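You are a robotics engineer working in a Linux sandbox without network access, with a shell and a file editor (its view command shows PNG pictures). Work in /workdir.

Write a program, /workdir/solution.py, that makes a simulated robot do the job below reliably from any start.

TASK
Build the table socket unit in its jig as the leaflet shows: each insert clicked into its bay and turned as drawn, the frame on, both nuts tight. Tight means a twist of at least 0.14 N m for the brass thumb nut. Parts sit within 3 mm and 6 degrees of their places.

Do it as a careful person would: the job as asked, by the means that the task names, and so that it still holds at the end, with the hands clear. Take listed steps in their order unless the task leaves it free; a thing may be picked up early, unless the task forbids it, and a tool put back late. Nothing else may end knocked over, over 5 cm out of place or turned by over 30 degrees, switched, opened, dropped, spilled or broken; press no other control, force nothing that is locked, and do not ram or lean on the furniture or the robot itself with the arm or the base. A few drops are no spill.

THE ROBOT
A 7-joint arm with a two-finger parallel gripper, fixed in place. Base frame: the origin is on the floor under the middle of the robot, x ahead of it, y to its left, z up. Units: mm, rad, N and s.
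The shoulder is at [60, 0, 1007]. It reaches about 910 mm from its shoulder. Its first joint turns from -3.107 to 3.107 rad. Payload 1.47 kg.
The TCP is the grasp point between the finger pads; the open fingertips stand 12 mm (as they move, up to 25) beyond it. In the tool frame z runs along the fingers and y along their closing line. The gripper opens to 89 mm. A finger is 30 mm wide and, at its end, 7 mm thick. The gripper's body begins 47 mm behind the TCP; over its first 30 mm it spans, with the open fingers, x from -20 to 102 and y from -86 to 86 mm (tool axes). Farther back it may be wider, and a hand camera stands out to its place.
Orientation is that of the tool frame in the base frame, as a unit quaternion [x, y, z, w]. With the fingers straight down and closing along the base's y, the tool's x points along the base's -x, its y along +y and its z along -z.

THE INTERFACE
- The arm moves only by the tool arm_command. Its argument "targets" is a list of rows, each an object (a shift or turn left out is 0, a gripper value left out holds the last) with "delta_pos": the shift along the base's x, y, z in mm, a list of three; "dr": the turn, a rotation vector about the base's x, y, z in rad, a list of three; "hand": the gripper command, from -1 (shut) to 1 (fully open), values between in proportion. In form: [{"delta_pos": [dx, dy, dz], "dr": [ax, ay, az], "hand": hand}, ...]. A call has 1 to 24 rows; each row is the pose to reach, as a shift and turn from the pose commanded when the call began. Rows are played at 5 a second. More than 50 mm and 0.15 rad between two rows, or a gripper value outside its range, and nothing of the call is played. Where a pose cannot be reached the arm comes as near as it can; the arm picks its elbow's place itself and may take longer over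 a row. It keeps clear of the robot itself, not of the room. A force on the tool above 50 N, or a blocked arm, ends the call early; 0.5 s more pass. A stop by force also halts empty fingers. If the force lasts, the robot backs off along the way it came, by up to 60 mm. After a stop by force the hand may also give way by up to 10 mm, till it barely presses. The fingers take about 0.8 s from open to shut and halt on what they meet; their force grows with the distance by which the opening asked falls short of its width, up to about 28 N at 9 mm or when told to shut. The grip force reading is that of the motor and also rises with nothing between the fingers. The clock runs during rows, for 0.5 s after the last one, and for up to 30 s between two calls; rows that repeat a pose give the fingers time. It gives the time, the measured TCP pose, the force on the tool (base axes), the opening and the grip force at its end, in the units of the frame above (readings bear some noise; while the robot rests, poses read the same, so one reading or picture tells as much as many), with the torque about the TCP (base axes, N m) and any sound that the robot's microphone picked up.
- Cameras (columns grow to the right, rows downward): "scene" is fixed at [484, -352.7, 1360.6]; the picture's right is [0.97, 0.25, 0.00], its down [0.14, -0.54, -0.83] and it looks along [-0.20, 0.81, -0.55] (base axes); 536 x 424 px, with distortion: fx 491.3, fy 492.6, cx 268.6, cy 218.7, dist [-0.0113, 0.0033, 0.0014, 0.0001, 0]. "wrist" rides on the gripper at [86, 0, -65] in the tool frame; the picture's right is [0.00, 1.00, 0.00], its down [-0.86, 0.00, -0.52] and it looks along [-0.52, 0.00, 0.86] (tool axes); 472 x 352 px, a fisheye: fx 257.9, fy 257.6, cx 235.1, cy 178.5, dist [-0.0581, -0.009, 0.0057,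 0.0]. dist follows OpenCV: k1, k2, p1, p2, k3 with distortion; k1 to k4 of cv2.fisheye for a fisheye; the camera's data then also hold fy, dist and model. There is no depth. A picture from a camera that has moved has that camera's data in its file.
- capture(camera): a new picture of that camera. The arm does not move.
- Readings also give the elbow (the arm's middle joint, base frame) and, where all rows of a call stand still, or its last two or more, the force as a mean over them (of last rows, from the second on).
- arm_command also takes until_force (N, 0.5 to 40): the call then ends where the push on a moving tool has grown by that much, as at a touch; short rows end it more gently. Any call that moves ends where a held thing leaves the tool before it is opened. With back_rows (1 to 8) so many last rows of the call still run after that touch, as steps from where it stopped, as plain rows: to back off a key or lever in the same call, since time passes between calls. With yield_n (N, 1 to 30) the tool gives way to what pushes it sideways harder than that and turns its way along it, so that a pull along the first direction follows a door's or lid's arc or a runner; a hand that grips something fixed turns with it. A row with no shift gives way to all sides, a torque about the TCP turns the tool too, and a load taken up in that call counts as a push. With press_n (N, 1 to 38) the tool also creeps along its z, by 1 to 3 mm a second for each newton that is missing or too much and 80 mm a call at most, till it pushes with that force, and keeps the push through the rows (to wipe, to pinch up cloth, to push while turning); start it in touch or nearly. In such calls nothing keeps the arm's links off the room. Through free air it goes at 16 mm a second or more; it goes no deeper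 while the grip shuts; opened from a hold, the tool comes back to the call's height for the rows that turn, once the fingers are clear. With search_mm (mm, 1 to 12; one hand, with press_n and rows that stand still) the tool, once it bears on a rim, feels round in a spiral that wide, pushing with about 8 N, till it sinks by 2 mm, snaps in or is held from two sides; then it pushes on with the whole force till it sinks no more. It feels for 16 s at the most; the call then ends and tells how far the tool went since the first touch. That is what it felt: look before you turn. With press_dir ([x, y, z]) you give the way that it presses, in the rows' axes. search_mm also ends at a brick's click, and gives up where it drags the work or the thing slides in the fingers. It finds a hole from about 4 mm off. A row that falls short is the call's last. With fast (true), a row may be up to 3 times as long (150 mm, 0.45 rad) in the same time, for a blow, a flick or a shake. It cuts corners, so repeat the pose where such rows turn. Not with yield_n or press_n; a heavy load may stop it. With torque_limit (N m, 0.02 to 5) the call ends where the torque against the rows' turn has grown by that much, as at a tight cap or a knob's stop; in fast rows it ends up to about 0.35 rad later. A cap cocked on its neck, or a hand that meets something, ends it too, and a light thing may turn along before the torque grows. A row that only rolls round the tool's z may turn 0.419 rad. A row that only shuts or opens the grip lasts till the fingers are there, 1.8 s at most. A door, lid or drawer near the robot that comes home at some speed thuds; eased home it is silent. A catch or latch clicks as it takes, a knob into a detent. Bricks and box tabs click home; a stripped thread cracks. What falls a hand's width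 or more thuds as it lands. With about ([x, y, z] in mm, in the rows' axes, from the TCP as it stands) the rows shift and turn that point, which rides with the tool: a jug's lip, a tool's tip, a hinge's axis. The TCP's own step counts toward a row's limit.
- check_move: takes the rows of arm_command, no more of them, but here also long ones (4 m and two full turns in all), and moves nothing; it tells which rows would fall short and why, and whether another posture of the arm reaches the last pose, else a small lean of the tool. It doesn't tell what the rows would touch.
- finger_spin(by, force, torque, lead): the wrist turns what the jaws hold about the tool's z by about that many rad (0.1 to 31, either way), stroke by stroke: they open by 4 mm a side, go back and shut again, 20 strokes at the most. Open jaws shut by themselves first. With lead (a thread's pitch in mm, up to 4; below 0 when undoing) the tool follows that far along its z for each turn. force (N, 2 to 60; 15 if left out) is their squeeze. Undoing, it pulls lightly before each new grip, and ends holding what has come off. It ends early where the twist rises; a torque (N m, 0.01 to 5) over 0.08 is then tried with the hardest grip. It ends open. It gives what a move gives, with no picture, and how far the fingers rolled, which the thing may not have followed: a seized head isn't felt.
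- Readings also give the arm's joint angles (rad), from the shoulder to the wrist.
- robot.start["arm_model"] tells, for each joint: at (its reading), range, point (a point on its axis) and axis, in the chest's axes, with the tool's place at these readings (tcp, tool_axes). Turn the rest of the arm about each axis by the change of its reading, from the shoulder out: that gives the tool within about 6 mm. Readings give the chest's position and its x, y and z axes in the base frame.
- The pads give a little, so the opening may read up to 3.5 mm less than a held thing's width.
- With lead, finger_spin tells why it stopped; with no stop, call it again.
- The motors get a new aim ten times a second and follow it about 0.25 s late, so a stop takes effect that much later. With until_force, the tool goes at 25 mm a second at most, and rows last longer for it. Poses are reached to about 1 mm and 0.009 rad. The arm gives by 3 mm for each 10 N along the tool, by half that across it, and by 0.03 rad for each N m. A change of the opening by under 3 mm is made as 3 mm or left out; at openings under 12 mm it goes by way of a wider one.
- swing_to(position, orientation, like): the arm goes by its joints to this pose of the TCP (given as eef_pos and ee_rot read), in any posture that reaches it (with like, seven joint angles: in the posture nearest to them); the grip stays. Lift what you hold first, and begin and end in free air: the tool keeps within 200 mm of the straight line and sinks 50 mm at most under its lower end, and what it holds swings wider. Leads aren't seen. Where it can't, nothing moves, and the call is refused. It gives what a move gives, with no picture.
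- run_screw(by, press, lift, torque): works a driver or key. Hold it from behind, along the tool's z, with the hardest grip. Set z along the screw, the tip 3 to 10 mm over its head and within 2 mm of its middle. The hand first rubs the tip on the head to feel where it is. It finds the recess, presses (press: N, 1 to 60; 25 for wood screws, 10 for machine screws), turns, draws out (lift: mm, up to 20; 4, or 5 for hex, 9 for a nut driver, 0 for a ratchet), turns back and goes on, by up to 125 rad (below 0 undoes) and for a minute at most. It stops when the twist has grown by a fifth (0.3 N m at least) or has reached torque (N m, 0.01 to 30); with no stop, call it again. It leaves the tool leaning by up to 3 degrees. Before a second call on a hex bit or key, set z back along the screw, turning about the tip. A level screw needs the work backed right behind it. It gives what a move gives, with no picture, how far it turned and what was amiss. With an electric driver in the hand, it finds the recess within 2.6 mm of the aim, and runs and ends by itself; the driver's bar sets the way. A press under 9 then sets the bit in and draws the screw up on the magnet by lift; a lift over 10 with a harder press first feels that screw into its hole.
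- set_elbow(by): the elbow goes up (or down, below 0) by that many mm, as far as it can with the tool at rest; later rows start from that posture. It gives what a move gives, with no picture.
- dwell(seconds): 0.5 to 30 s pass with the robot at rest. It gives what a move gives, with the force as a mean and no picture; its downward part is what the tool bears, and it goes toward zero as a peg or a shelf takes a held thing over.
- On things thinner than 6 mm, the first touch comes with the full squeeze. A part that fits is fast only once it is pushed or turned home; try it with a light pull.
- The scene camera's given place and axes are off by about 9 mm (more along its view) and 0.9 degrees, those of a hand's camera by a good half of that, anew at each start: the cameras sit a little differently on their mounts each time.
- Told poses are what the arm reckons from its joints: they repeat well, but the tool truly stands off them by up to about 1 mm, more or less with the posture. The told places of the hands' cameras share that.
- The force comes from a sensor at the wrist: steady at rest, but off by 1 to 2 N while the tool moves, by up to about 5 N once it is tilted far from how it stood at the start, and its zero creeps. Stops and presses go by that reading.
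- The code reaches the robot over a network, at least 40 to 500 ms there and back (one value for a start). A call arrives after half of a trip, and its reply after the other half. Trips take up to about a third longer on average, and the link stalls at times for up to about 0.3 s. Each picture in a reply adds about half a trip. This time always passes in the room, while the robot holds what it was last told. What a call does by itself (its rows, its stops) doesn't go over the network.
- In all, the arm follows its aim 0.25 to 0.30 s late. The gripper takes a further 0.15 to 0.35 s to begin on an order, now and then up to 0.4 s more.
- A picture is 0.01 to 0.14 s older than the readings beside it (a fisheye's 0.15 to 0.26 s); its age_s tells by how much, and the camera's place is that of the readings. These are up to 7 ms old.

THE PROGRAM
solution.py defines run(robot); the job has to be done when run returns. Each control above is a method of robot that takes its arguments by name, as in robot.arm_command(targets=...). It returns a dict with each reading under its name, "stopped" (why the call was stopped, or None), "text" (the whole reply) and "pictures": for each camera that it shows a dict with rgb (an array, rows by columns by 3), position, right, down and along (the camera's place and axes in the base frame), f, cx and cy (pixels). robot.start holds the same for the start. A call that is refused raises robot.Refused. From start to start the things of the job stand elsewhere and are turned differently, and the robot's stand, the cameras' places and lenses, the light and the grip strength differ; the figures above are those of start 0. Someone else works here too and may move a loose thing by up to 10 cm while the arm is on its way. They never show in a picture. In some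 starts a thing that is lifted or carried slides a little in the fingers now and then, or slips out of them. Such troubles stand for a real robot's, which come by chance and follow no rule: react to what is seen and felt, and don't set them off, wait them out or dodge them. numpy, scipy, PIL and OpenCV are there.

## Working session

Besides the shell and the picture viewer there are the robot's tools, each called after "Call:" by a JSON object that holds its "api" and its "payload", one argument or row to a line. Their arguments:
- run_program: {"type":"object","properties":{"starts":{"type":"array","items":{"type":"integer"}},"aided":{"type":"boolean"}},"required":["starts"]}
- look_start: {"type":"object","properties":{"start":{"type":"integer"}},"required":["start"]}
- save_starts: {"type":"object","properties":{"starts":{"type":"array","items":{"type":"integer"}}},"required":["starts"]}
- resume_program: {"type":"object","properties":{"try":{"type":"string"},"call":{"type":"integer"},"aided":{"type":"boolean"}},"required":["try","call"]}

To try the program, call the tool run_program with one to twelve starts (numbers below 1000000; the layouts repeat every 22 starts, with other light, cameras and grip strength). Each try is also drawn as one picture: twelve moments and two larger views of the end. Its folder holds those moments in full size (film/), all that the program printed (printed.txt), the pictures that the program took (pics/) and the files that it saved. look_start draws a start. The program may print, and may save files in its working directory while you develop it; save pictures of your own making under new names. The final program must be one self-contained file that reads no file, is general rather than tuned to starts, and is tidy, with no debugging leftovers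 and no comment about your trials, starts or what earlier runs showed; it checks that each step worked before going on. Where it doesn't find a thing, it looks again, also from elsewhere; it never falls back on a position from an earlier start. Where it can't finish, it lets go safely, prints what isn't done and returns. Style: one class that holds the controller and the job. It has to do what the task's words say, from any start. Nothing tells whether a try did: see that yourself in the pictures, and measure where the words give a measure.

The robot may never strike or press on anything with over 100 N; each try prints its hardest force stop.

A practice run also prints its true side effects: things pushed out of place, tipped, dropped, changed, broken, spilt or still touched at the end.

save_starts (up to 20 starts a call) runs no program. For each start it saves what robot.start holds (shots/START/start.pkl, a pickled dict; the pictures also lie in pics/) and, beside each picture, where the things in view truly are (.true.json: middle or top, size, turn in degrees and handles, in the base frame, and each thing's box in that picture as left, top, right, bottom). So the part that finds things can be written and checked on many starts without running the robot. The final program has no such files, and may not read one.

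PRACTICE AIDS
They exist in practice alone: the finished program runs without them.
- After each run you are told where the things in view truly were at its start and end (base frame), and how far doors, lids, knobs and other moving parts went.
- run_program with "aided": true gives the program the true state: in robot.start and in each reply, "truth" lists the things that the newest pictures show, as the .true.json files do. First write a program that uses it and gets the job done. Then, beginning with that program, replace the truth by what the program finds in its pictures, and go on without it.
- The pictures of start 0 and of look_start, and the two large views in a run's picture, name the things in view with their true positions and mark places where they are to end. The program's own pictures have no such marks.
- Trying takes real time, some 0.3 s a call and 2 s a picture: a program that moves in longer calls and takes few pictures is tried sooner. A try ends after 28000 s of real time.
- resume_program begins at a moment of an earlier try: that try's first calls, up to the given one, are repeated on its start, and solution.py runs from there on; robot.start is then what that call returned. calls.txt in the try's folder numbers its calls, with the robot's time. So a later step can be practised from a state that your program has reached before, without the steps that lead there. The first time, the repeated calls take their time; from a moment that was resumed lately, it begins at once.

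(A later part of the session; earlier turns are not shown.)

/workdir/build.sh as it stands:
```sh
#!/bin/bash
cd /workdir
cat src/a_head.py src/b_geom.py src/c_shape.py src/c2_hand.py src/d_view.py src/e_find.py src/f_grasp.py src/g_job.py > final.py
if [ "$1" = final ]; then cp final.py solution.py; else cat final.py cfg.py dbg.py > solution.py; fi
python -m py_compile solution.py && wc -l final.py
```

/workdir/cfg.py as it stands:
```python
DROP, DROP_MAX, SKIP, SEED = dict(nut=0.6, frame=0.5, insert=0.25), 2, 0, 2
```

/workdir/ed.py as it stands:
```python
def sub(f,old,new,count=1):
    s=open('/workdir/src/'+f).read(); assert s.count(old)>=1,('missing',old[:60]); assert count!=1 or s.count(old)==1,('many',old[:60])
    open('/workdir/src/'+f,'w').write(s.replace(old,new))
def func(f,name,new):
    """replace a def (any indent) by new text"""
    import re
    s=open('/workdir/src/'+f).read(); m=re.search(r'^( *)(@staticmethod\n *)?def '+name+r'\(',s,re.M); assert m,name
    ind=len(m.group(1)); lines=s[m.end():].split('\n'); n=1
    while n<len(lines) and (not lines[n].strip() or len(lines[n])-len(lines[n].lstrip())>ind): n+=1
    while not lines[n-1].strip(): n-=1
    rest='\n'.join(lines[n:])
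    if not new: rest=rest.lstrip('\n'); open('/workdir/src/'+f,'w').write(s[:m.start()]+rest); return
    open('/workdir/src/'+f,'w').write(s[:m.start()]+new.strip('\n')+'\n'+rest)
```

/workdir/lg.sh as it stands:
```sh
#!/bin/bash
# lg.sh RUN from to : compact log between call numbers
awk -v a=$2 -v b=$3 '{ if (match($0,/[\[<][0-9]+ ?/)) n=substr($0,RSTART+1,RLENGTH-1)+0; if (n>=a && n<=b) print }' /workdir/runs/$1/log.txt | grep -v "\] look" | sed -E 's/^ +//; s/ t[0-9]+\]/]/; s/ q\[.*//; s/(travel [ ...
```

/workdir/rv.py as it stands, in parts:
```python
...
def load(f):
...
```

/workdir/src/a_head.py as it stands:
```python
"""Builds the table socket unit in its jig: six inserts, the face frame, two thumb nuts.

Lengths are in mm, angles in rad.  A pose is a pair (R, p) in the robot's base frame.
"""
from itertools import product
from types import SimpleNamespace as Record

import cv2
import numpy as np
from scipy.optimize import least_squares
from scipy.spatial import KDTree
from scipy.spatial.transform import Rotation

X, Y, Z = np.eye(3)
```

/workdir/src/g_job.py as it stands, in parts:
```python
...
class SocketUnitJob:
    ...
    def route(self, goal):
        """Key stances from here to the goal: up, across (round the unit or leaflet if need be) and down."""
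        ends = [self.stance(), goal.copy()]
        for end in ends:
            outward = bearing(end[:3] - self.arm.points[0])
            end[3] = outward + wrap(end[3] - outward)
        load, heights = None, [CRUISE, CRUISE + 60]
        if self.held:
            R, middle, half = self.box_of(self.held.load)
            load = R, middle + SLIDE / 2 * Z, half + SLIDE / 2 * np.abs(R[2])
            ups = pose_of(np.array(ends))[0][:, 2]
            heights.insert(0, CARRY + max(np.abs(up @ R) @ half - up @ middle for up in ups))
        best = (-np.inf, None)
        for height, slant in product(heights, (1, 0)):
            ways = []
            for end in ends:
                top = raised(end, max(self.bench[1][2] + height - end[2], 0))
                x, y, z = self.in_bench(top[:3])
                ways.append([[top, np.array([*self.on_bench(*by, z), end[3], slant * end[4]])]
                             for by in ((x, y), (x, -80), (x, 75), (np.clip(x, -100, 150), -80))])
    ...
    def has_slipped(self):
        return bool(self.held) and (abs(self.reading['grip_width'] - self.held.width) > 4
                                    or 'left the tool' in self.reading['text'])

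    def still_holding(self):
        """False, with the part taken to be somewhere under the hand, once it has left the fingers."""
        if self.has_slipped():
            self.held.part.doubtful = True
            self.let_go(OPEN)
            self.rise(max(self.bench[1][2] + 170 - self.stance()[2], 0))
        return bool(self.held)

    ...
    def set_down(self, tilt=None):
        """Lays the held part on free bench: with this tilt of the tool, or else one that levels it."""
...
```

View /workdir/runs/027_start119/film.png

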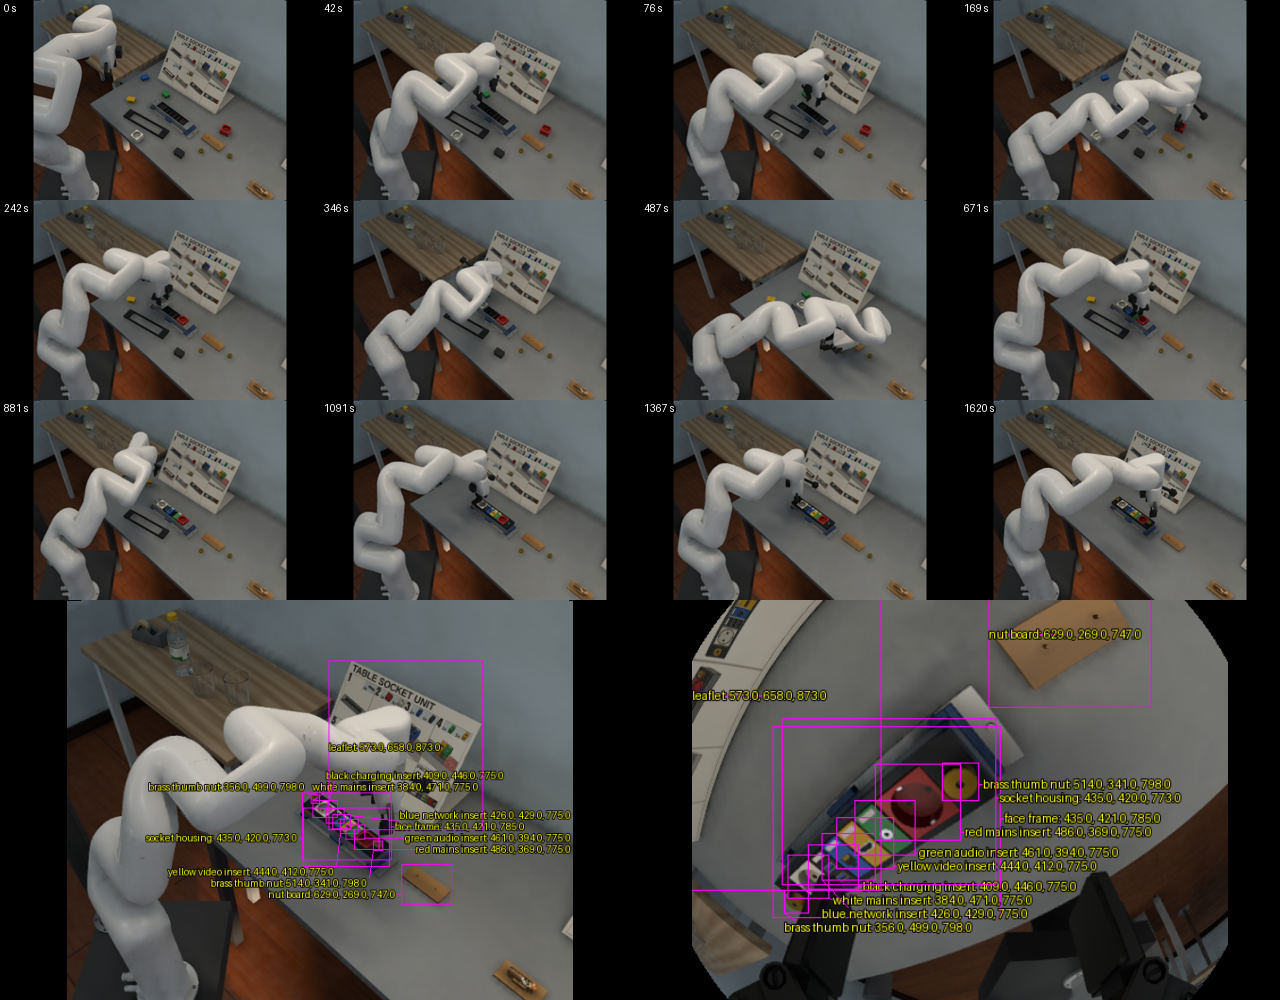

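```bash
cd /workdir; ls runs/027_start119 runs/027_start119/film | head -40; head -12 runs/027_start119/calls.txt | cut -c1-220; echo ...; grep -iE "spin" runs/027_start119/calls.txt | cut -c1-260; sed -E 's/[0-9.-]+//g' runs/027_*/calls.txt | cut -c1-150 | sort | uniq -c | sort -rn | head -30
```

```text
runs/027_start119:
calls.txt
film
film.png
pics
printed.txt
solution.py

runs/027_start119/film:
00_0s.png
01_42s.png
02_76s.png
03_169s.png
04_242s.png
05_346s.png
06_487s.png
07_671s.png
08_881s.png
09_1091s.png
10_1367s.png
11_1620s.png
1 1.9 s arm_command
2 7.0 s arm_command
3 8.5 s arm_command
4 9.7 s dwell
5 9.8 s capture
6 13.2 s arm_command
7 14.3 s dwell
8 14.4 s capture
9 17.7 s arm_command
10 18.8 s dwell
11 19.0 s capture
12 22.2 s arm_command
...
584 1273.6 s finger_spin
585 1333.9 s finger_spin
586 1367.4 s finger_spin
635 1510.5 s finger_spin
636 1571.2 s finger_spin
637 1605.2 s finger_spin
   4353   s arm_command
    704   s dwell
    704   s capture
     66   s finger_spin
     35   s set_elbow
```

```bash
cd /workdir && grep -h "finger_spin" runs/026_start41/log.txt | cut -c1-420 | head -6; grep -h "left the tool" runs/019*/log.txt runs/020*/log.txt | cut -c1-260 | head -5; grep -h -E "thud|crack" runs/019*/log.txt runs/020*/log.txt | cut -c1-260 | head -5
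```

```text
    <632 finger_spin> [704.4, 202.6, 823.4] [-0.1, 0.5, 0.1] 33.6 ['fingers rolled: 18.326', 'strokes: 7']
    <633 finger_spin> [704.4, 202.0, 822.4] [0.0, 0.4, 0.0] 32.3 ['fingers rolled: 15.708', 'strokes: 6']
    <634 finger_spin> [704.5, 201.6, 822.0] [0.0, 0.4, -0.2] 32.3 ['fingers rolled: 4.084', 'strokes: 4', 'stopped: the twist at the wrist rose to the torque asked for']
    <663 finger_spin> [704.7, -22.6, 824.3] [-0.2, 0.5, 0.4] 32.3 ['fingers rolled: 18.85', 'strokes: 7']
    <664 finger_spin> [704.5, -21.9, 823.4] [-0.3, 0.6, 0.0] 32.3 ['fingers rolled: 18.85', 'strokes: 7']
    <665 finger_spin> [705.1, -22.0, 823.7] [0.0, 0.5, -0.1] 32.3 ['fingers rolled: 0.017', 'strokes: 2', 'stopped: the twist at the wrist rose to the torque asked for']
     <114 arm_command> [310.3, 540.3, 816.7] [-0.6, -0.1, 1.1] 30.7 ['stopped in row 2: the held thing left the tool; the commanded pose is now the measured one']
     <101 arm_command> [417.9, 365.5, 815.4] [0.1, -0.2, 0.1] 30.4 ['stopped in row 2: the held thing left the tool; the commanded pose is now the measured one']
     <274 arm_command> [567.9, 74.5, 836.5] [0.0, -0.5, -0.3] 0.0 ['stopped in row 4: the held thing left the tool; the commanded pose is now the measured one']
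     <286 arm_command> [439.7, 231.7, 854.1] [0.3, -0.3, 0.1] 0.0 ['stopped in row 22: the held thing left the tool; the commanded pose is now the measured one']
     <103 arm_command> [650.0, 212.7, 816.2] [-1.2, 0.1, 1.0] 30.8 ['stopped in row 2: the held thing left the tool; the commanded pose is now the measured one']
```

```bash
cd /workdir && cat > tmp/e1.py <<'EOF'
import sys; sys.path.insert(0,'/workdir')
from ed import *
sub('g_job.py', """        if self.has_slipped():
            self.held.part.doubtful = True
""", """        if self.has_slipped():
            print(f'{self.held.part.name}: slipped from the fingers')
            self.held.part.doubtful = True
""")
sub('g_job.py', """                return
            if self.held:
                self.set_down()
        raise RuntimeError(f'the {part.name} does not go in')
""", """                return
            print(f'{part.name}: not in its place, taking it anew')
            if self.held:
                self.set_down()
        raise RuntimeError(f'the {part.name} does not go in')
""")
EOF
python tmp/e1.py && ./build.sh final && diff solution.py runs/027_start110/solution.py
```

```text
1647 final.py
1315d1314
<             print(f'{self.held.part.name}: slipped from the fingers')
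1483d1481
<             print(f'{part.name}: not in its place, taking it anew')
```

Call:
{"api": "run_program", "payload": {
  "starts": [121,122,123,124,125,126,127,128,129,130,131]
}}

```text
start 121: the program ran to its end; ended at 1537 s after 570 calls; force stops 0; side effects: none; picture: runs/028_start121/film.png
truly, at the start (base frame, mm): face frame middle [235.0, 399.0, 746.0], turned 147.0 degrees; white mains insert middle [165.0, 591.0, 756.0], turned -117.0 degrees; black charging insert middle [477.0, 110.0, 751.0], turned -172.0 degrees; blue network insert middle [192.0, 649.0, 751.0], turned -134.0 degrees; yellow video insert middle [165.0, 740.0, 751.0], turned -60.0 degrees; green audio insert middle [111.0, 652.0, 751.0], turned 29.0 degrees; red mains insert middle [413.0, 557.0, 756.0], turned -50.0 degrees; brass thumb nut middle [542.0, 257.0, 747.0], turned -13.0 degrees; brass thumb nut middle [619.0, 363.0, 747.0], turned -64.0 degrees; socket housing middle [364.0, 491.0, 773.0], turned -45.0 degrees
truly, at the end (base frame, mm): face frame middle [363.0, 492.0, 785.0], turned 135.0 degrees; white mains insert middle [313.0, 543.0, 775.0], turned -45.0 degrees; black charging insert middle [338.0, 517.0, 775.0], turned -45.0 degrees; blue network insert middle [355.0, 500.0, 775.0], turned -45.0 degrees; yellow video insert middle [372.0, 483.0, 775.0], turned -45.0 degrees; green audio insert middle [390.0, 465.0, 775.0], turned -45.0 degrees; red mains insert middle [415.0, 440.0, 775.0], turned 135.0 degrees; brass thumb nut middle [285.0, 571.0, 798.0], turned -85.0 degrees; brass thumb nut middle [443.0, 412.0, 798.0], turned 58.0 degrees; socket housing middle [364.0, 491.0, 773.0], turned -45.0 degrees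; nut board middle [559.0, 339.0, 747.0], turned -45.0 degrees; leaflet middle [593.0, 612.0, 873.0], turned -49.0 degrees
red mains insert: fitted
white mains insert: fitted
blue network insert: fitted
black charging insert: fitted
green audio insert: fitted
yellow video insert: fitted
face frame: not in its place, taking it anew
face frame: fitted
left thumb nut: fitted
right thumb nut: fitted
The socket unit is built.

start 122: the program ran to its end; ended at 1314 s after 488 calls; force stops 0; side effects: none; picture: runs/028_start122/film.png
truly, at the start (base frame, mm): face frame middle [83.0, 435.0, 746.0], turned 134.0 degrees; white mains insert middle [307.0, 619.0, 756.0], turned 171.0 degrees; black charging insert middle [614.0, 259.0, 751.0], turned 7.0 degrees; blue network insert middle [197.0, 713.0, 751.0], turned -67.0 degrees; yellow video insert middle [113.0, 587.0, 751.0], turned -78.0 degrees; green audio insert middle [230.0, 433.0, 751.0], turned 23.0 degrees; red mains insert middle [265.0, 364.0, 756.0], turned 175.0 degrees; brass thumb nut middle [293.0, 217.0, 747.0], turned -68.0 degrees; brass thumb nut middle [515.0, 398.0, 747.0], turned -41.0 degrees; nut board middle [488.0, 339.0, 747.0], turned -45.0 degrees; leaking brown cell middle [654.0, 88.0, 762.0], turned -45.0 degrees; cell rest middle [654.0, 88.0, 750.0], turned -45.0 degrees
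truly, at the end (base frame, mm): face frame middle [293.0, 492.0, 785.0], turned 135.0 degrees; white mains insert middle [242.0, 543.0, 775.0], turned 135.0 degrees; black charging insert middle [267.0, 517.0, 775.0], turned -45.0 degrees; blue network insert middle [285.0, 500.0, 775.0], turned -45.0 degrees; yellow video insert middle [302.0, 483.0, 775.0], turned -45.0 degrees; green audio insert middle [319.0, 465.0, 775.0], turned -45.0 degrees; red mains insert middle [344.0, 440.0, 775.0], turned 135.0 degrees; brass thumb nut middle [214.0, 571.0, 798.0], turned -109.0 degrees; brass thumb nut middle [372.0, 412.0, 798.0], turned 82.0 degrees; socket housing middle [293.0, 491.0, 773.0], turned -45.0 degrees; nut board middle [488.0, 339.0, 747.0], turned -45.0 degrees; leaflet middle [465.0, 687.0, 873.0], turned -46.0 degrees
red mains insert: fitted
white mains insert: fitted
blue network insert: fitted
black charging insert: fitted
green audio insert: fitted
yellow video insert: fitted
face frame: fitted
left thumb nut: fitted
right thumb nut: fitted
The socket unit is built.

start 123: the program ran to its end; ended at 1254 s after 470 calls; force stops 0; side effects: none; picture: runs/028_start123/film.png
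truly, at the start (base frame, mm): face frame middle [158.0, 412.0, 746.0], turned 160.0 degrees; white mains insert middle [53.0, 585.0, 756.0], turned -120.0 degrees; black charging insert middle [395.0, 279.0, 751.0], turned 142.0 degrees; blue network insert middle [26.0, 666.0, 751.0], turned -111.0 degrees; yellow video insert middle [171.0, 654.0, 751.0], turned 89.0 degrees; green audio insert middle [187.0, 764.0, 751.0], turned -21.0 degrees; red mains insert middle [468.0, 126.0, 756.0], turned -49.0 degrees; brass thumb nut middle [297.0, 593.0, 747.0], turned 41.0 degrees; brass thumb nut middle [337.0, 319.0, 747.0], turned -84.0 degrees; socket housing middle [293.0, 491.0, 773.0], turned -45.0 degrees
truly, at the end (base frame, mm): face frame middle [294.0, 491.0, 785.0], turned 135.0 degrees; white mains insert middle [242.0, 542.0, 775.0], turned -45.0 degrees; black charging insert middle [267.0, 517.0, 775.0], turned -45.0 degrees; blue network insert middle [285.0, 500.0, 775.0], turned -45.0 degrees; yellow video insert middle [302.0, 482.0, 775.0], turned -45.0 degrees; green audio insert middle [319.0, 465.0, 775.0], turned -45.0 degrees; red mains insert middle [345.0, 440.0, 775.0], turned -45.0 degrees; brass thumb nut middle [373.0, 412.0, 798.0], turned -152.0 degrees; brass thumb nut middle [214.0, 570.0, 798.0], turned -94.0 degrees; socket housing middle [293.0, 491.0, 773.0], turned -45.0 degrees; nut board middle [488.0, 339.0, 747.0], turned -45.0 degrees; leaflet middle [478.0, 602.0, 873.0], turned -48.0 degrees
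red mains insert: fitted
white mains insert: fitted
blue network insert: fitted
black charging insert: fitted
green audio insert: fitted
yellow video insert: fitted
face frame: fitted
left thumb nut: fitted
right thumb nut: fitted
The socket unit is built.

start 124: the program ran to its end; ended at 1576 s after 544 calls; force stops 0; side effects: none; picture: runs/028_start124/film.png
truly, at the start (base frame, mm): face frame middle [294.0, 512.0, 746.0], turned -48.0 degrees; white mains insert middle [203.0, 693.0, 756.0], turned -17.0 degrees; black charging insert middle [495.0, 283.0, 751.0], turned 92.0 degrees; blue network insert middle [140.0, 522.0, 751.0], turned -54.0 degrees; yellow video insert middle [230.0, 440.0, 751.0], turned 72.0 degrees; green audio insert middle [137.0, 608.0, 751.0], turned 71.0 degrees; red mains insert middle [403.0, 296.0, 756.0], turned 176.0 degrees; brass thumb nut middle [569.0, 494.0, 747.0], turned 113.0 degrees; brass thumb nut middle [616.0, 245.0, 747.0], turned -119.0 degrees; socket housing middle [400.0, 527.0, 773.0], turned -45.0 degrees; nut board middle [594.0, 375.0, 747.0], turned -45.0 degrees
truly, at the end (base frame, mm): face frame middle [399.0, 527.0, 785.0], turned 135.0 degrees; white mains insert middle [348.0, 578.0, 775.0], turned -45.0 degrees; black charging insert middle [373.0, 552.0, 775.0], turned -45.0 degrees; blue network insert middle [391.0, 535.0, 775.0], turned -45.0 degrees; yellow video insert middle [408.0, 518.0, 775.0], turned -45.0 degrees; green audio insert middle [425.0, 501.0, 775.0], turned -45.0 degrees; red mains insert middle [451.0, 475.0, 775.0], turned -45.0 degrees; brass thumb nut middle [479.0, 447.0, 798.0], turned 114.0 degrees; brass thumb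 nut middle [320.0, 606.0, 798.0], turned -170.0 degrees; socket housing middle [399.0, 526.0, 773.0], turned -45.0 degrees; nut board middle [594.0, 375.0, 747.0], turned -45.0 degrees; leaflet middle [435.0, 755.0, 873.0], turned -35.0 degrees
red mains insert: fitted
white mains insert: fitted
blue network insert: fitted
black charging insert: fitted
green audio insert: fitted
yellow video insert: fitted
face frame: fitted
left thumb nut: slipped from the fingers
left thumb nut: not in its place, taking it anew
left thumb nut: fitted
right thumb nut: fitted
The socket unit is built.

start 125: the program ran to its end; ended at 1223 s after 477 calls; force stops 0; side effects: none; picture: runs/028_start125/film.png
truly, at the start (base frame, mm): face frame middle [343.0, 357.0, 746.0], turned -54.0 degrees; white mains insert middle [430.0, 552.0, 756.0], turned 82.0 degrees; black charging insert middle [513.0, 254.0, 751.0], turned 7.0 degrees; blue network insert middle [167.0, 550.0, 751.0], turned -12.0 degrees; yellow video insert middle [257.0, 622.0, 751.0], turned 135.0 degrees; green audio insert middle [291.0, 714.0, 751.0], turned 4.0 degrees; red mains insert middle [428.0, 164.0, 756.0], turned -54.0 degrees; brass thumb nut middle [645.0, 420.0, 747.0], turned 26.0 degrees; brass thumb nut middle [531.0, 465.0, 747.0], turned 135.0 degrees; nut board middle [594.0, 304.0, 747.0], turned -45.0 degrees; socket housing middle [400.0, 456.0, 773.0], turned -45.0 degrees
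truly, at the end (base frame, mm): face frame middle [399.0, 456.0, 785.0], turned 135.0 degrees; white mains insert middle [348.0, 507.0, 775.0], turned 135.0 degrees; black charging insert middle [373.0, 482.0, 775.0], turned -45.0 degrees; blue network insert middle [391.0, 465.0, 775.0], turned -45.0 degrees; yellow video insert middle [408.0, 447.0, 775.0], turned -45.0 degrees; green audio insert middle [425.0, 430.0, 775.0], turned -45.0 degrees; red mains insert middle [451.0, 405.0, 775.0], turned 135.0 degrees; brass thumb nut middle [478.0, 377.0, 798.0], turned 27.0 degrees; brass thumb nut middle [320.0, 535.0, 798.0], turned 62.0 degrees; socket housing middle [399.0, 456.0, 773.0], turned -45.0 degrees; nut board middle [594.0, 304.0, 747.0], turned -45.0 degrees; leaflet middle [541.0, 674.0, 873.0], turned -43.0 degrees
red mains insert: fitted
white mains insert: fitted
blue network insert: fitted
black charging insert: fitted
green audio insert: fitted
yellow video insert: fitted
face frame: fitted
left thumb nut: fitted
right thumb nut: fitted
The socket unit is built.

start 126: the program ran to its end; ended at 1733 s after 609 calls; force stops 0; side effects: none; picture: runs/028_start126/film.png
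truly, at the start (base frame, mm): face frame middle [242.0, 385.0, 746.0], turned -46.0 degrees; white mains insert middle [-76.0, 615.0, 756.0], turned -107.0 degrees; black charging insert middle [343.0, 209.0, 751.0], turned 2.0 degrees; blue network insert middle [71.0, 621.0, 751.0], turned 61.0 degrees; yellow video insert middle [54.0, 709.0, 751.0], turned 155.0 degrees; green audio insert middle [1.0, 583.0, 751.0], turned -80.0 degrees; red mains insert middle [236.0, 253.0, 756.0], turned 16.0 degrees; brass thumb nut middle [444.0, 379.0, 749.0], turned 152.0 degrees; brass thumb nut middle [397.0, 498.0, 747.0], turned -32.0 degrees; nut board middle [453.0, 339.0, 747.0], turned -22.0 degrees; socket housing middle [293.0, 491.0, 773.0], turned -45.0 degrees; leaking brown cell middle [654.0, 88.0, 762.0], turned -45.0 degrees; cell rest middle [654.0, 88.0, 750.0], turned -45.0 degrees
truly, at the end (base frame, mm): face frame middle [294.0, 491.0, 785.0], turned -45.0 degrees; white mains insert middle [242.0, 542.0, 775.0], turned -45.0 degrees; black charging insert middle [267.0, 517.0, 775.0], turned -45.0 degrees; blue network insert middle [285.0, 500.0, 775.0], turned -45.0 degrees; yellow video insert middle [302.0, 482.0, 775.0], turned -45.0 degrees; green audio insert middle [319.0, 465.0, 775.0], turned -45.0 degrees; red mains insert middle [344.0, 440.0, 775.0], turned 135.0 degrees; brass thumb nut middle [372.0, 412.0, 798.0], turned 150.0 degrees; brass thumb nut middle [214.0, 570.0, 798.0], turned -64.0 degrees; socket housing middle [293.0, 491.0, 773.0], turned -45.0 degrees; nut board middle [453.0, 339.0, 747.0], turned -22.0 degrees; leaflet middle [406.0, 737.0, 873.0], turned -43.0 degrees
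red mains insert: fitted
white mains insert: fitted
blue network insert: fitted
black charging insert: fitted
green audio insert: fitted
yellow video insert: fitted
face frame: fitted
left thumb nut: fitted
right thumb nut: fitted
The socket unit is built.

start 127: the program ran to its end; ended at 1250 s after 495 calls; force stops 0; side effects: none; picture: runs/028_start127/film.png
truly, at the start (base frame, mm): face frame middle [339.0, 286.0, 746.0], turned -41.0 degrees; white mains insert middle [163.0, 462.0, 756.0], turned -42.0 degrees; black charging insert middle [698.0, 365.0, 751.0], turned 21.0 degrees; blue network insert middle [454.0, 466.0, 751.0], turned 129.0 degrees; yellow video insert middle [277.0, 226.0, 751.0], turned 86.0 degrees; green audio insert middle [379.0, 529.0, 751.0], turned -97.0 degrees; red mains insert middle [517.0, 393.0, 756.0], turned 113.0 degrees; brass thumb nut middle [551.0, 89.0, 747.0], turned -15.0 degrees; brass thumb nut middle [562.0, 178.0, 747.0], turned 112.0 degrees; socket housing middle [400.0, 385.0, 773.0], turned -45.0 degrees; nut board middle [594.0, 233.0, 747.0], turned -45.0 degrees; leaflet middle [525.0, 606.0, 873.0], turned -42.0 degrees
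truly, at the end (base frame, mm): face frame middle [399.0, 386.0, 785.0], turned 135.0 degrees; white mains insert middle [348.0, 436.0, 775.0], turned 135.0 degrees; black charging insert middle [373.0, 411.0, 775.0], turned -45.0 degrees; blue network insert middle [391.0, 394.0, 775.0], turned -45.0 degrees; yellow video insert middle [408.0, 376.0, 775.0], turned -45.0 degrees; green audio insert middle [425.0, 359.0, 775.0], turned -45.0 degrees; red mains insert middle [451.0, 334.0, 775.0], turned -45.0 degrees; brass thumb nut middle [479.0, 306.0, 798.0], turned -103.0 degrees; brass thumb nut middle [320.0, 464.0, 798.0], turned 174.0 degrees; socket housing middle [399.0, 385.0, 773.0], turned -45.0 degrees; nut board middle [594.0, 233.0, 747.0], turned -45.0 degrees; leaflet middle [525.0, 606.0, 873.0], turned -42.0 degrees
red mains insert: fitted
white mains insert: fitted
blue network insert: fitted
black charging insert: fitted
green audio insert: fitted
yellow video insert: fitted
face frame: fitted
left thumb nut: fitted
right thumb nut: fitted
The socket unit is built.

start 128: the program ran to its end; ended at 1670 s after 677 calls; force stops 0; side effects: none; picture: runs/028_start128/film.png
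truly, at the start (base frame, mm): face frame middle [292.0, 345.0, 746.0], turned -68.0 degrees; white mains insert middle [278.0, 636.0, 756.0], turned -14.0 degrees; black charging insert middle [637.0, 191.0, 751.0], turned 105.0 degrees; blue network insert middle [123.0, 616.0, 751.0], turned -143.0 degrees; yellow video insert middle [378.0, 642.0, 751.0], turned 116.0 degrees; green audio insert middle [455.0, 577.0, 751.0], turned 152.0 degrees; red mains insert middle [611.0, 113.0, 756.0], turned -13.0 degrees; brass thumb nut middle [660.0, 400.0, 747.0], turned 54.0 degrees; brass thumb nut middle [530.0, 222.0, 747.0], turned 82.0 degrees; socket housing middle [400.0, 456.0, 773.0], turned -45.0 degrees; nut board middle [594.0, 304.0, 747.0], turned -45.0 degrees
truly, at the end (base frame, mm): face frame middle [399.0, 457.0, 785.0], turned -45.0 degrees; white mains insert middle [348.0, 507.0, 775.0], turned -45.0 degrees; black charging insert middle [373.0, 482.0, 775.0], turned -45.0 degrees; blue network insert middle [390.0, 465.0, 775.0], turned -45.0 degrees; yellow video insert middle [408.0, 447.0, 775.0], turned -45.0 degrees; green audio insert middle [425.0, 430.0, 775.0], turned -45.0 degrees; red mains insert middle [450.0, 405.0, 775.0], turned 135.0 degrees; brass thumb nut middle [478.0, 377.0, 798.0], turned 87.0 degrees; brass thumb nut middle [320.0, 535.0, 798.0], turned 88.0 degrees; socket housing middle [399.0, 456.0, 773.0], turned -45.0 degrees; nut board middle [594.0, 304.0, 747.0], turned -45.0 degrees; leaflet middle [540.0, 698.0, 873.0], turned -43.0 degrees
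red mains insert: fitted
white mains insert: fitted
blue network insert: fitted
black charging insert: slipped from the fingers
black charging insert: not in its place, taking it anew
black charging insert: fitted
green audio insert: fitted
yellow video insert: fitted
face frame: fitted
left thumb nut: fitted
right thumb nut: slipped from the fingers
right thumb nut: slipped from the fingers
right thumb nut: slipped from the fingers
right thumb nut: not in its place, taking it anew
right thumb nut: fitted
The socket unit is built.

start 129: the program ran to its end; ended at 1215 s after 487 calls; force stops 0; side effects: none; picture: runs/028_start129/film.png
truly, at the start (base frame, mm): face frame middle [585.0, 64.0, 746.0], turned -93.0 degrees; white mains insert middle [712.0, 348.0, 756.0], turned 73.0 degrees; black charging insert middle [515.0, 30.0, 751.0], turned 9.0 degrees; blue network insert middle [512.0, 232.0, 751.0], turned -13.0 degrees; yellow video insert middle [801.0, 342.0, 751.0], turned 0.0 degrees; green audio insert middle [624.0, 303.0, 751.0], turned -110.0 degrees; red mains insert middle [576.0, -127.0, 756.0], turned -163.0 degrees; brass thumb nut middle [658.0, -154.0, 747.0], turned 18.0 degrees; brass thumb nut middle [550.0, -211.0, 747.0], turned 171.0 degrees
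truly, at the end (base frame, mm): face frame middle [706.0, 90.0, 785.0], turned -90.0 degrees; white mains insert middle [705.0, 163.0, 775.0], turned -90.0 degrees; black charging insert middle [705.0, 127.0, 775.0], turned -90.0 degrees; blue network insert middle [705.0, 103.0, 775.0], turned -90.0 degrees; yellow video insert middle [705.0, 78.0, 775.0], turned -90.0 degrees; green audio insert middle [705.0, 54.0, 775.0], turned -90.0 degrees; red mains insert middle [705.0, 18.0, 775.0], turned -90.0 degrees; brass thumb nut middle [705.0, 202.0, 798.0], turned 130.0 degrees; brass thumb nut middle [705.0, -22.0, 798.0], turned -83.0 degrees; socket housing middle [705.0, 90.0, 773.0], turned -90.0 degrees; nut board middle [735.0, -155.0, 747.0], turned -90.0 degrees; leaflet middle [955.0, 28.0, 873.0], turned -82.0 degrees
red mains insert: fitted
white mains insert: fitted
blue network insert: fitted
black charging insert: fitted
green audio insert: fitted
yellow video insert: fitted
face frame: fitted
left thumb nut: fitted
right thumb nut: fitted
The socket unit is built.

start 130: the program ran to its end; ended at 1255 s after 488 calls; force stops 0; side effects: none; picture: runs/028_start130/film.png
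truly, at the start (base frame, mm): face frame middle [255.0, 376.0, 746.0], turned -44.0 degrees; white mains insert middle [122.0, 640.0, 756.0], turned 56.0 degrees; black charging insert middle [511.0, 483.0, 751.0], turned -4.0 degrees; blue network insert middle [460.0, 530.0, 751.0], turned -10.0 degrees; yellow video insert middle [184.0, 682.0, 751.0], turned 37.0 degrees; green audio insert middle [142.0, 561.0, 751.0], turned 4.0 degrees; red mains insert middle [439.0, 324.0, 756.0], turned 84.0 degrees; brass thumb nut middle [356.0, 398.0, 747.0], turned 77.0 degrees; brass thumb nut middle [385.0, 239.0, 747.0], turned -62.0 degrees; socket housing middle [364.0, 491.0, 773.0], turned -45.0 degrees
truly, at the end (base frame, mm): face frame middle [364.0, 492.0, 785.0], turned -45.0 degrees; white mains insert middle [313.0, 542.0, 775.0], turned 135.0 degrees; black charging insert middle [338.0, 517.0, 775.0], turned -45.0 degrees; blue network insert middle [356.0, 499.0, 775.0], turned -45.0 degrees; yellow video insert middle [373.0, 482.0, 775.0], turned -45.0 degrees; green audio insert middle [390.0, 465.0, 775.0], turned -45.0 degrees; red mains insert middle [415.0, 440.0, 775.0], turned 135.0 degrees; brass thumb nut middle [443.0, 412.0, 798.0], turned -120.0 degrees; brass thumb nut middle [285.0, 570.0, 798.0], turned 61.0 degrees; socket housing middle [364.0, 491.0, 773.0], turned -45.0 degrees; nut board middle [559.0, 339.0, 747.0], turned -45.0 degrees; leaflet middle [478.0, 739.0, 873.0], turned -48.0 degrees
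red mains insert: fitted
white mains insert: fitted
blue network insert: fitted
black charging insert: fitted
green audio insert: fitted
yellow video insert: fitted
face frame: fitted
left thumb nut: fitted
right thumb nut: fitted
The socket unit is built.

start 131: the program ran to its end; ended at 1286 s after 484 calls; force stops 0; side effects: none; picture: runs/028_start131/film.png
truly, at the start (base frame, mm): face frame middle [278.0, 360.0, 746.0], turned 125.0 degrees; white mains insert middle [47.0, 577.0, 756.0], turned 16.0 degrees; black charging insert middle [434.0, 152.0, 751.0], turned 76.0 degrees; blue network insert middle [350.0, 415.0, 751.0], turned -139.0 degrees; yellow video insert middle [197.0, 755.0, 751.0], turned -133.0 degrees; green audio insert middle [113.0, 467.0, 751.0], turned 159.0 degrees; red mains insert middle [671.0, 359.0, 756.0], turned -159.0 degrees; brass thumb nut middle [636.0, 134.0, 747.0], turned -110.0 degrees; brass thumb nut middle [473.0, 581.0, 747.0], turned -7.0 degrees; socket housing middle [400.0, 456.0, 773.0], turned -45.0 degrees
truly, at the end (base frame, mm): face frame middle [400.0, 456.0, 785.0], turned 135.0 degrees; white mains insert middle [348.0, 507.0, 775.0], turned 135.0 degrees; black charging insert middle [373.0, 482.0, 775.0], turned -45.0 degrees; blue network insert middle [391.0, 464.0, 775.0], turned -45.0 degrees; yellow video insert middle [408.0, 447.0, 775.0], turned -45.0 degrees; green audio insert middle [425.0, 430.0, 775.0], turned -45.0 degrees; red mains insert middle [451.0, 404.0, 775.0], turned -45.0 degrees; brass thumb nut middle [320.0, 535.0, 798.0], turned 161.0 degrees; brass thumb nut middle [479.0, 376.0, 798.0], turned 175.0 degrees; socket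 housing middle [399.0, 456.0, 773.0], turned -45.0 degrees; nut board middle [594.0, 304.0, 747.0], turned -45.0 degrees; leaflet middle [531.0, 713.0, 873.0], turned -47.0 degrees
red mains insert: fitted
white mains insert: fitted
blue network insert: fitted
black charging insert: fitted
green audio insert: fitted
yellow video insert: fitted
face frame: fitted
left thumb nut: fitted
right thumb nut: fitted
The socket unit is built.
```

```bash
cd /workdir && cp solution.py tmp/sol_028.py && echo "DROP, DROP_MAX, SKIP, SEED = {}, 0, 0, 0" > cfg.py && ./build.sh
```

```text
1647 final.py
```

Call:
{"api": "run_program", "payload": {
  "starts": [128],
  "aided": true
}}

```text
start 128: the program ran to its end; ended at 366 s after 171 calls; force stops 0; side effects: none; picture: runs/029_start128/film.png
truly, at the start (base frame, mm): face frame middle [292.0, 345.0, 746.0], turned -68.0 degrees; white mains insert middle [278.0, 636.0, 756.0], turned -14.0 degrees; black charging insert middle [637.0, 191.0, 751.0], turned 105.0 degrees; blue network insert middle [123.0, 616.0, 751.0], turned -143.0 degrees; yellow video insert middle [378.0, 642.0, 751.0], turned 116.0 degrees; green audio insert middle [455.0, 577.0, 751.0], turned 152.0 degrees; red mains insert middle [611.0, 113.0, 756.0], turned -13.0 degrees; brass thumb nut middle [660.0, 400.0, 747.0], turned 54.0 degrees; brass thumb nut middle [530.0, 222.0, 747.0], turned 82.0 degrees; socket housing middle [400.0, 456.0, 773.0], turned -45.0 degrees; nut board middle [594.0, 304.0, 747.0], turned -45.0 degrees
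truly, at the end (base frame, mm): face frame middle [292.0, 345.0, 746.0], turned -68.0 degrees; white mains insert middle [348.0, 507.0, 775.0], turned -45.0 degrees; black charging insert middle [637.0, 191.0, 751.0], turned 105.0 degrees; blue network insert middle [528.0, 156.0, 756.0], turned -97.0 degrees; yellow video insert middle [378.0, 642.0, 751.0], turned 116.0 degrees; green audio insert middle [455.0, 577.0, 751.0], turned 152.0 degrees; red mains insert middle [451.0, 405.0, 775.0], turned 135.0 degrees; brass thumb nut middle [660.0, 400.0, 747.0], turned 54.0 degrees; brass thumb nut middle [530.0, 222.0, 747.0], turned 82.0 degrees; nut board middle [594.0, 304.0, 747.0], turned -45.0 degrees; leaking brown cell middle [760.0, 53.0, 762.0], turned -45.0 degrees; cell rest middle [760.0, 53.0, 750.0], turned -45.0 degrees; socket housing middle [399.0, 456.0, 773.0], turned -45.0 degrees
red mains insert: fitted
white mains insert: fitted
Stopping: the blue network insert cannot be set down
Not done: blue network insert, black charging insert, green audio insert, yellow video insert, face frame, left thumb nut, right thumb nut
clock 365.6 calls 171 cpu 62
```

```bash
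cd /workdir && W=230 ./lg.sh 029_start128 118 175
```

```text
[119] feel_down (-280.3 -80.0 33.1|-7.6 0.0) 3.00 -> True at(-280.1 -80.3 33.2|-7.6 0.0) F[-0.3, -0.1, 0.0] w32.1
<120 arm_command> [144.4, 596.7, 768.0] [-0.3, -0.4, 0.4] 32.1 ["stopped in row 6: the force on the tool changed by as much as was asked; the commanded pose now lies on the row's line, as far along as the tool got"]
[120] feel_down (-280.3 -80.0 25.6|-7.6 0.0) 2.50 1.50 -> False at(-280.1 -80.0 28.2|-7.6 0.0) F[-0.3, -0.4, 0.4] w32.1
[121] let_go 48.10 -> None 
[123] set_down None -> None at(-280.3 -79.7 72.1|-7.6 0.0) F[-0.2, -0.8, -0.1] w88.8
[124] travel (-274.9 -71.6 104.3|59.9 0.0) -> True w88.8
[126] find_near . blue 0.55 -> True blue [-279.9 -80.1 11. ] z[-0.14 -0.99 0. ] y[ 0.99 -0.14 -0. ] s0.93
[126] locate blue -> None blue [-279.9 -80.1 11. ] z[-0.14 -0.99 0. ] y[ 0.99 -0.14 -0. ] s0.93 T[-279.8 -79.3 11.2]t90
[128] travel (-281.7 -93.4 72.0|-97.8 -35.0) -> True w88.8
[132] feel_down (-281.4 -93.2 37.0|-97.4 -35.0) -> True at(-281.5 -92.8 36.6|-97.4 -34.9) F[1.9, 0.0, 0.8] w60.8
[133] feel_down (-281.4 -93.2 31.0|-97.4 -35.0) -> True at(-281.8 -93.8 31.5|-97.4 -34.9) F[2.0, 0.0, 0.6] w60.8
[134] pick blue tip(-281.7 -93.4 31.3|-97.8 -35.0)o61 -> True at(-281.7 -93.7 31.5|-97.4 -34.9) F[1.8, -0.1, 0.6] w44.8
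[134] free_stance 0.96 . -> (-247.4 -63.5 29.9|-127.4 55.0) 
[135] travel (-247.4 -63.5 84.0|-127.4 55.0) -> True w44.8
<138 arm_command> [178.9, 585.5, 793.1] [-0.8, -0.8, -2.0] 44.8 ["stopped in row 10: the force on the tool changed by as much as was asked; the commanded pose now lies on the row's line, as far along as the tool got"]
[138] feel_down (-247.4 -63.5 34.9|-127.4 55.0) 3.00 -> False at(-247.7 -63.6 53.3|-127.2 54.8) F[-0.8, -0.8, -2.0] w44.8
[138] free_stance 0.96 . -> (-207.8 -119.2 29.9|67.8 55.0) 
[140] travel (-207.8 -119.2 84.0|67.8 55.0) -> True w44.8
<143 arm_command> [167.7, 518.3, 792.8] [1.9, 0.8, 1.9] 44.8 ["stopped in row 10: the force on the tool changed by as much as was asked; the commanded pose now lies on the row's line, as far along as the tool got"]
[143] feel_down (-207.8 -119.2 34.9|67.8 55.0) 3.00 -> False at(-208.2 -119.1 53.0|67.8 55.3) F[1.9, 0.8, 1.9] w44.8
[143] free_stance 0.96 . -> (-247.8 0.8 29.9|67.8 55.0) 
[144] travel (-247.8 0.8 84.0|67.8 55.0) -> True w44.8
<147 arm_command> [224.6, 631.8, 793.0] [2.0, 0.5, 1.3] 44.8 ["stopped in row 11: the force on the tool changed by as much as was asked; the commanded pose now lies on the row's line, as far along as the tool got"]
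[147] feel_down (-247.8 0.8 34.9|67.8 55.0) 3.00 -> False at(-248.0 1.5 53.2|67.8 54.9) F[2.0, 0.5, 1.3] w44.8
[147] free_stance 0.96 . -> (196.5 -112.6 29.9|142.8 55.0) 
[149] travel (196.5 -112.6 84.0|142.8 55.0) -> True w44.8
<152 arm_command> [459.6, 237.3, 793.0] [3.8, -0.7, -0.8] 44.8 ["stopped in row 10: the force on the tool changed by as much as was asked; the commanded pose now lies on the row's line, as far along as the tool got"]
[152] feel_down (196.5 -112.6 34.9|142.8 55.0) 3.00 -> False at(196.9 -112.4 53.2|142.8 55.0) F[3.8, -0.7, -0.8] w44.8
[152] free_stance 0.96 . -> (196.5 -112.5 29.9|142.8 55.0) 
[153] travel (196.5 -112.5 84.0|142.8 55.0) -> True w44.8
<156 arm_command> [459.8, 237.6, 793.1] [3.6, -0.3, -0.3] 44.8 ["stopped in row 10: the force on the tool changed by as much as was asked; the commanded pose now lies on the row's line, as far along as the tool got"]
[156] feel_down (196.5 -112.5 34.9|142.8 55.0) 3.00 -> False at(196.8 -112.1 53.3|142.8 55.0) F[3.6, -0.3, -0.3] w44.8
[156] free_stance 0.96 . -> (119.2 -107.8 29.9|157.8 55.0) 
[157] travel (119.2 -107.8 84.0|157.8 55.0) -> True w44.8
<160 arm_command> [407.6, 295.6, 793.1] [3.3, -0.5, -1.1] 44.8 ["stopped in row 10: the force on the tool changed by as much as was asked; the commanded pose now lies on the row's line, as far along as the tool got"]
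[160] feel_down (119.2 -107.8 34.9|157.8 55.0) 3.00 -> False at(118.9 -107.8 53.3|157.7 55.0) F[3.3, -0.5, -1.1] w44.8
[160] free_stance 0.96 . -> (220.5 -57.2 29.9|-172.3 55.0) 
[161] travel (220.5 -57.2 84.0|-172.3 55.0) -> True w44.8
<164 arm_command> [514.9, 259.5, 792.9] [1.9, -0.9, -1.9] 44.8 ["stopped in row 10: the force on the tool changed by as much as was asked; the commanded pose now lies on the row's line, as far along as the tool got"]
[164] feel_down (220.5 -57.2 34.9|-172.3 55.0) 3.00 -> False at(220.4 -57.7 53.1|-172.2 55.3) F[1.9, -0.9, -1.9] w44.8
[164] free_stance 0.96 . -> (312.7 -136.4 29.9|127.8 55.0) 
[165] travel (312.7 -136.4 84.0|127.8 55.0) -> True w44.8
<168 arm_command> [525.2, 138.9, 793.9] [4.1, -0.1, -0.3] 44.8 ["stopped in row 10: the force on the tool changed by as much as was asked; the commanded pose now lies on the row's line, as far along as the tool got"]
[168] feel_down (312.7 -136.4 34.9|127.8 55.0) 3.00 -> False at(312.8 -135.9 54.1|127.4 54.9) F[4.1, -0.1, -0.3] w44.8
<169 arm_command> [525.2, 139.1, 793.8] [3.9, -0.4, -0.6] 44.8 ["stopped in row 2: the force on the tool changed by as much as was asked; the commanded pose now lies on the row's line, as far along as the tool got"]
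[169] feel_down (312.8 -135.9 -73.9|127.4 54.9) 3.00 -> False at(312.6 -135.8 54.0|127.7 55.0) F[3.9, -0.4, -0.6] w44.8
```

```bash
cd /workdir && ls runs/029_start128/v01[2-7]*; python - <<'EOF'
import pickle,cv2,numpy as np,glob
fs=sorted(glob.glob('/workdir/runs/029_start128/v01[2-7]*.pkl'))[:6]
ims=[]
for f in fs:
    o=pickle.load(open(f,'rb')); im=cv2.imdecode(o['pic']['rgb'],1)[...,::-1].copy()
    cv2.putText(im,f[-8:-4],(2,20),0,.7,(0,255,255),2); ims.append(im)
    print(f[-8:-4],o['state']['reading']['eef_pos'],[ (t['centre'],t['tilt'],t['yaw'],t['foot_top_z']) for t in o['truth'] if 'blue' in t['name']], o['state']['held_'] and o['state']['held_'][2])
cv2.imwrite('/workdir/tmp/v.png',np.vstack([np.hstack(ims[:3]),np.hstack(ims[3:6])]))
EOF
W=200 ./lg.sh 029_start128 104 119
```

```text
runs/029_start128/v0126.pkl
runs/029_start128/v0130.pkl
runs/029_start128/v0137.pkl
runs/029_start128/v0142.pkl
runs/029_start128/v0146.pkl
runs/029_start128/v0151.pkl
runs/029_start128/v0155.pkl
runs/029_start128/v0159.pkl
runs/029_start128/v0163.pkl
runs/029_start128/v0167.pkl
0126 [153.9, 598.6, 843.6] [([145.0, 597.0, 751.0], 90, -142.0, [740.0, 762.0])] None
0130 [133.6, 588.2, 812.2] [([145.0, 597.0, 751.0], 90, -142.0, [740.0, 762.0])] None
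0137 [179.8, 585.2, 823.5] [([160.0, 582.0, 810.0], 0, 8.0, [794.0, 826.0])] [ 0.48048885 -0.         24.9765921 ]
0142 [167.7, 518.3, 823.4] [([185.0, 525.0, 787.0], 1, -157.0, [770.0, 803.0])] [ 0.48048885 -0.         24.9765921 ]
0146 [224.2, 630.6, 823.8] [([242.0, 638.0, 787.0], 0, -157.0, [771.0, 803.0])] [ 0.48048885 -0.         24.9765921 ]
0151 [459.1, 237.1, 824.0] [([456.0, 256.0, 787.0], 0, -82.0, [771.0, 803.0])] [ 0.48048885 -0.         24.9765921 ]
[104] seat_insert white -> True 
[105] travel (-308.8 -73.6 104.3|104.9 0.0) -> True w88.8
[107] find_near . blue 0.55 -> True blue [-309.4 -82.1 11. ] z[ 0.14 0.99 -0. ] y[-0.99 0.14 -0. ] s0.75
[107] locate blue -> None blue [-309.4 -82.1 11. ] z[-0.14 -0.99 0. ] y[ 0.99 -0.14 0. ] s0.75 T[-308.8 -81.4 11.2]t90
[109] travel (-309.4 -82.1 72.0|-8.1 0.0) -> True w88.8
[113] feel_down (-308.7 -81.3 33.4|-7.6 0.0) -> True at(-308.8 -81.7 33.2|-7.6 0.0) F[0.2, -0.3, 0.2] w48.1
[114] feel_down (-308.7 -81.3 27.4|-7.6 0.0) -> True at(-309.1 -81.2 28.0|-7.6 0.0) F[-0.4, -0.4, 0.0] w48.1
[115] pick blue shift(-309.4 -82.1 27.5|-8.1 0.0)o48 -> True at(-309.1 -81.3 28.1|-7.6 0.0) F[-0.5, -0.6, 0.3] w32.1
[115] free_stance 0.00 . -> (-280.3 -80.0 28.1|-7.6 0.0) 
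[116] travel (-280.3 -80.0 84.0|-7.6 0.0) -> True w32.1
[119] feel_down (-280.3 -80.0 33.1|-7.6 0.0) 3.00 -> True at(-280.1 -80.3 33.2|-7.6 0.0) F[-0.3, -0.1, 0.0] w32.1
```

View /workdir/tmp/v.png

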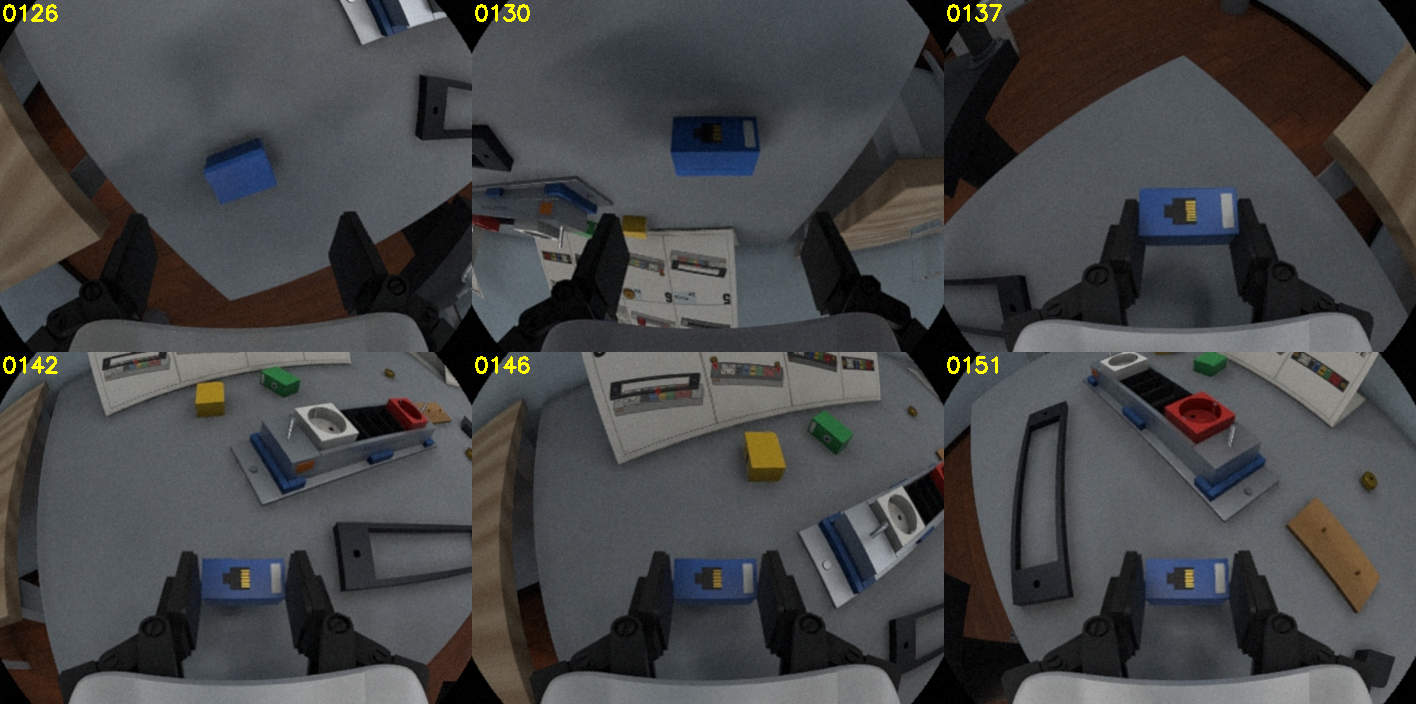

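```bash
cd /workdir && grep -n finger_spin runs/028_start128/calls.txt | tr '\n' ';'; echo; grep -h "3.00 -> False" runs/0{19,20,21,22,26}*/log.txt | sed -E 's/.*feel_down \(([-0-9.]+) ([-0-9.]+) ([-0-9.]+)\|[-0-9.]+ ([-0-9.]+)\) 3.00 -> False at\([-0-9.]+ [-0-9.]+ ([-0-9.]+).*/\3 \5 \4/' | awk '{printf "%.1f(%s) ", $2-$1+5,$3}'; python - <<'EOF'
import cv2,numpy as np,glob,json
fs=[f for f in sorted(glob.glob('/workdir/runs/028_start128/pics/*wrist.png')) if int(f.split('/')[-1][:3])>540]
print(len(fs)); ims=[]
for f in fs[:30]:
    im=cv2.resize(cv2.imread(f)[40:330,70:400],None,fx=.72,fy=.72,interpolation=cv2.INTER_AREA); cv2.putText(im,f.split('/')[-1][:3],(2,16),0,.55,(0,255,255),2); ims.append(im)
ims+=[np.zeros_like(ims[0])]*(-len(ims)%6)
cv2.imwrite('/workdir/tmp/v.png',np.vstack([np.hstack(ims[i:i+6]) for i in range(0,len(ims),6)]))
EOF
```

```text
459:459 973.1 s finger_spin;460:460 1034.0 s finger_spin;461:461 1067.7 s finger_spin;665:665 1562.0 s finger_spin;666:666 1623.0 s finger_spin;667:667 1655.6 s finger_spin;
34.3(-35.0) 33.3(0.0) 33
```

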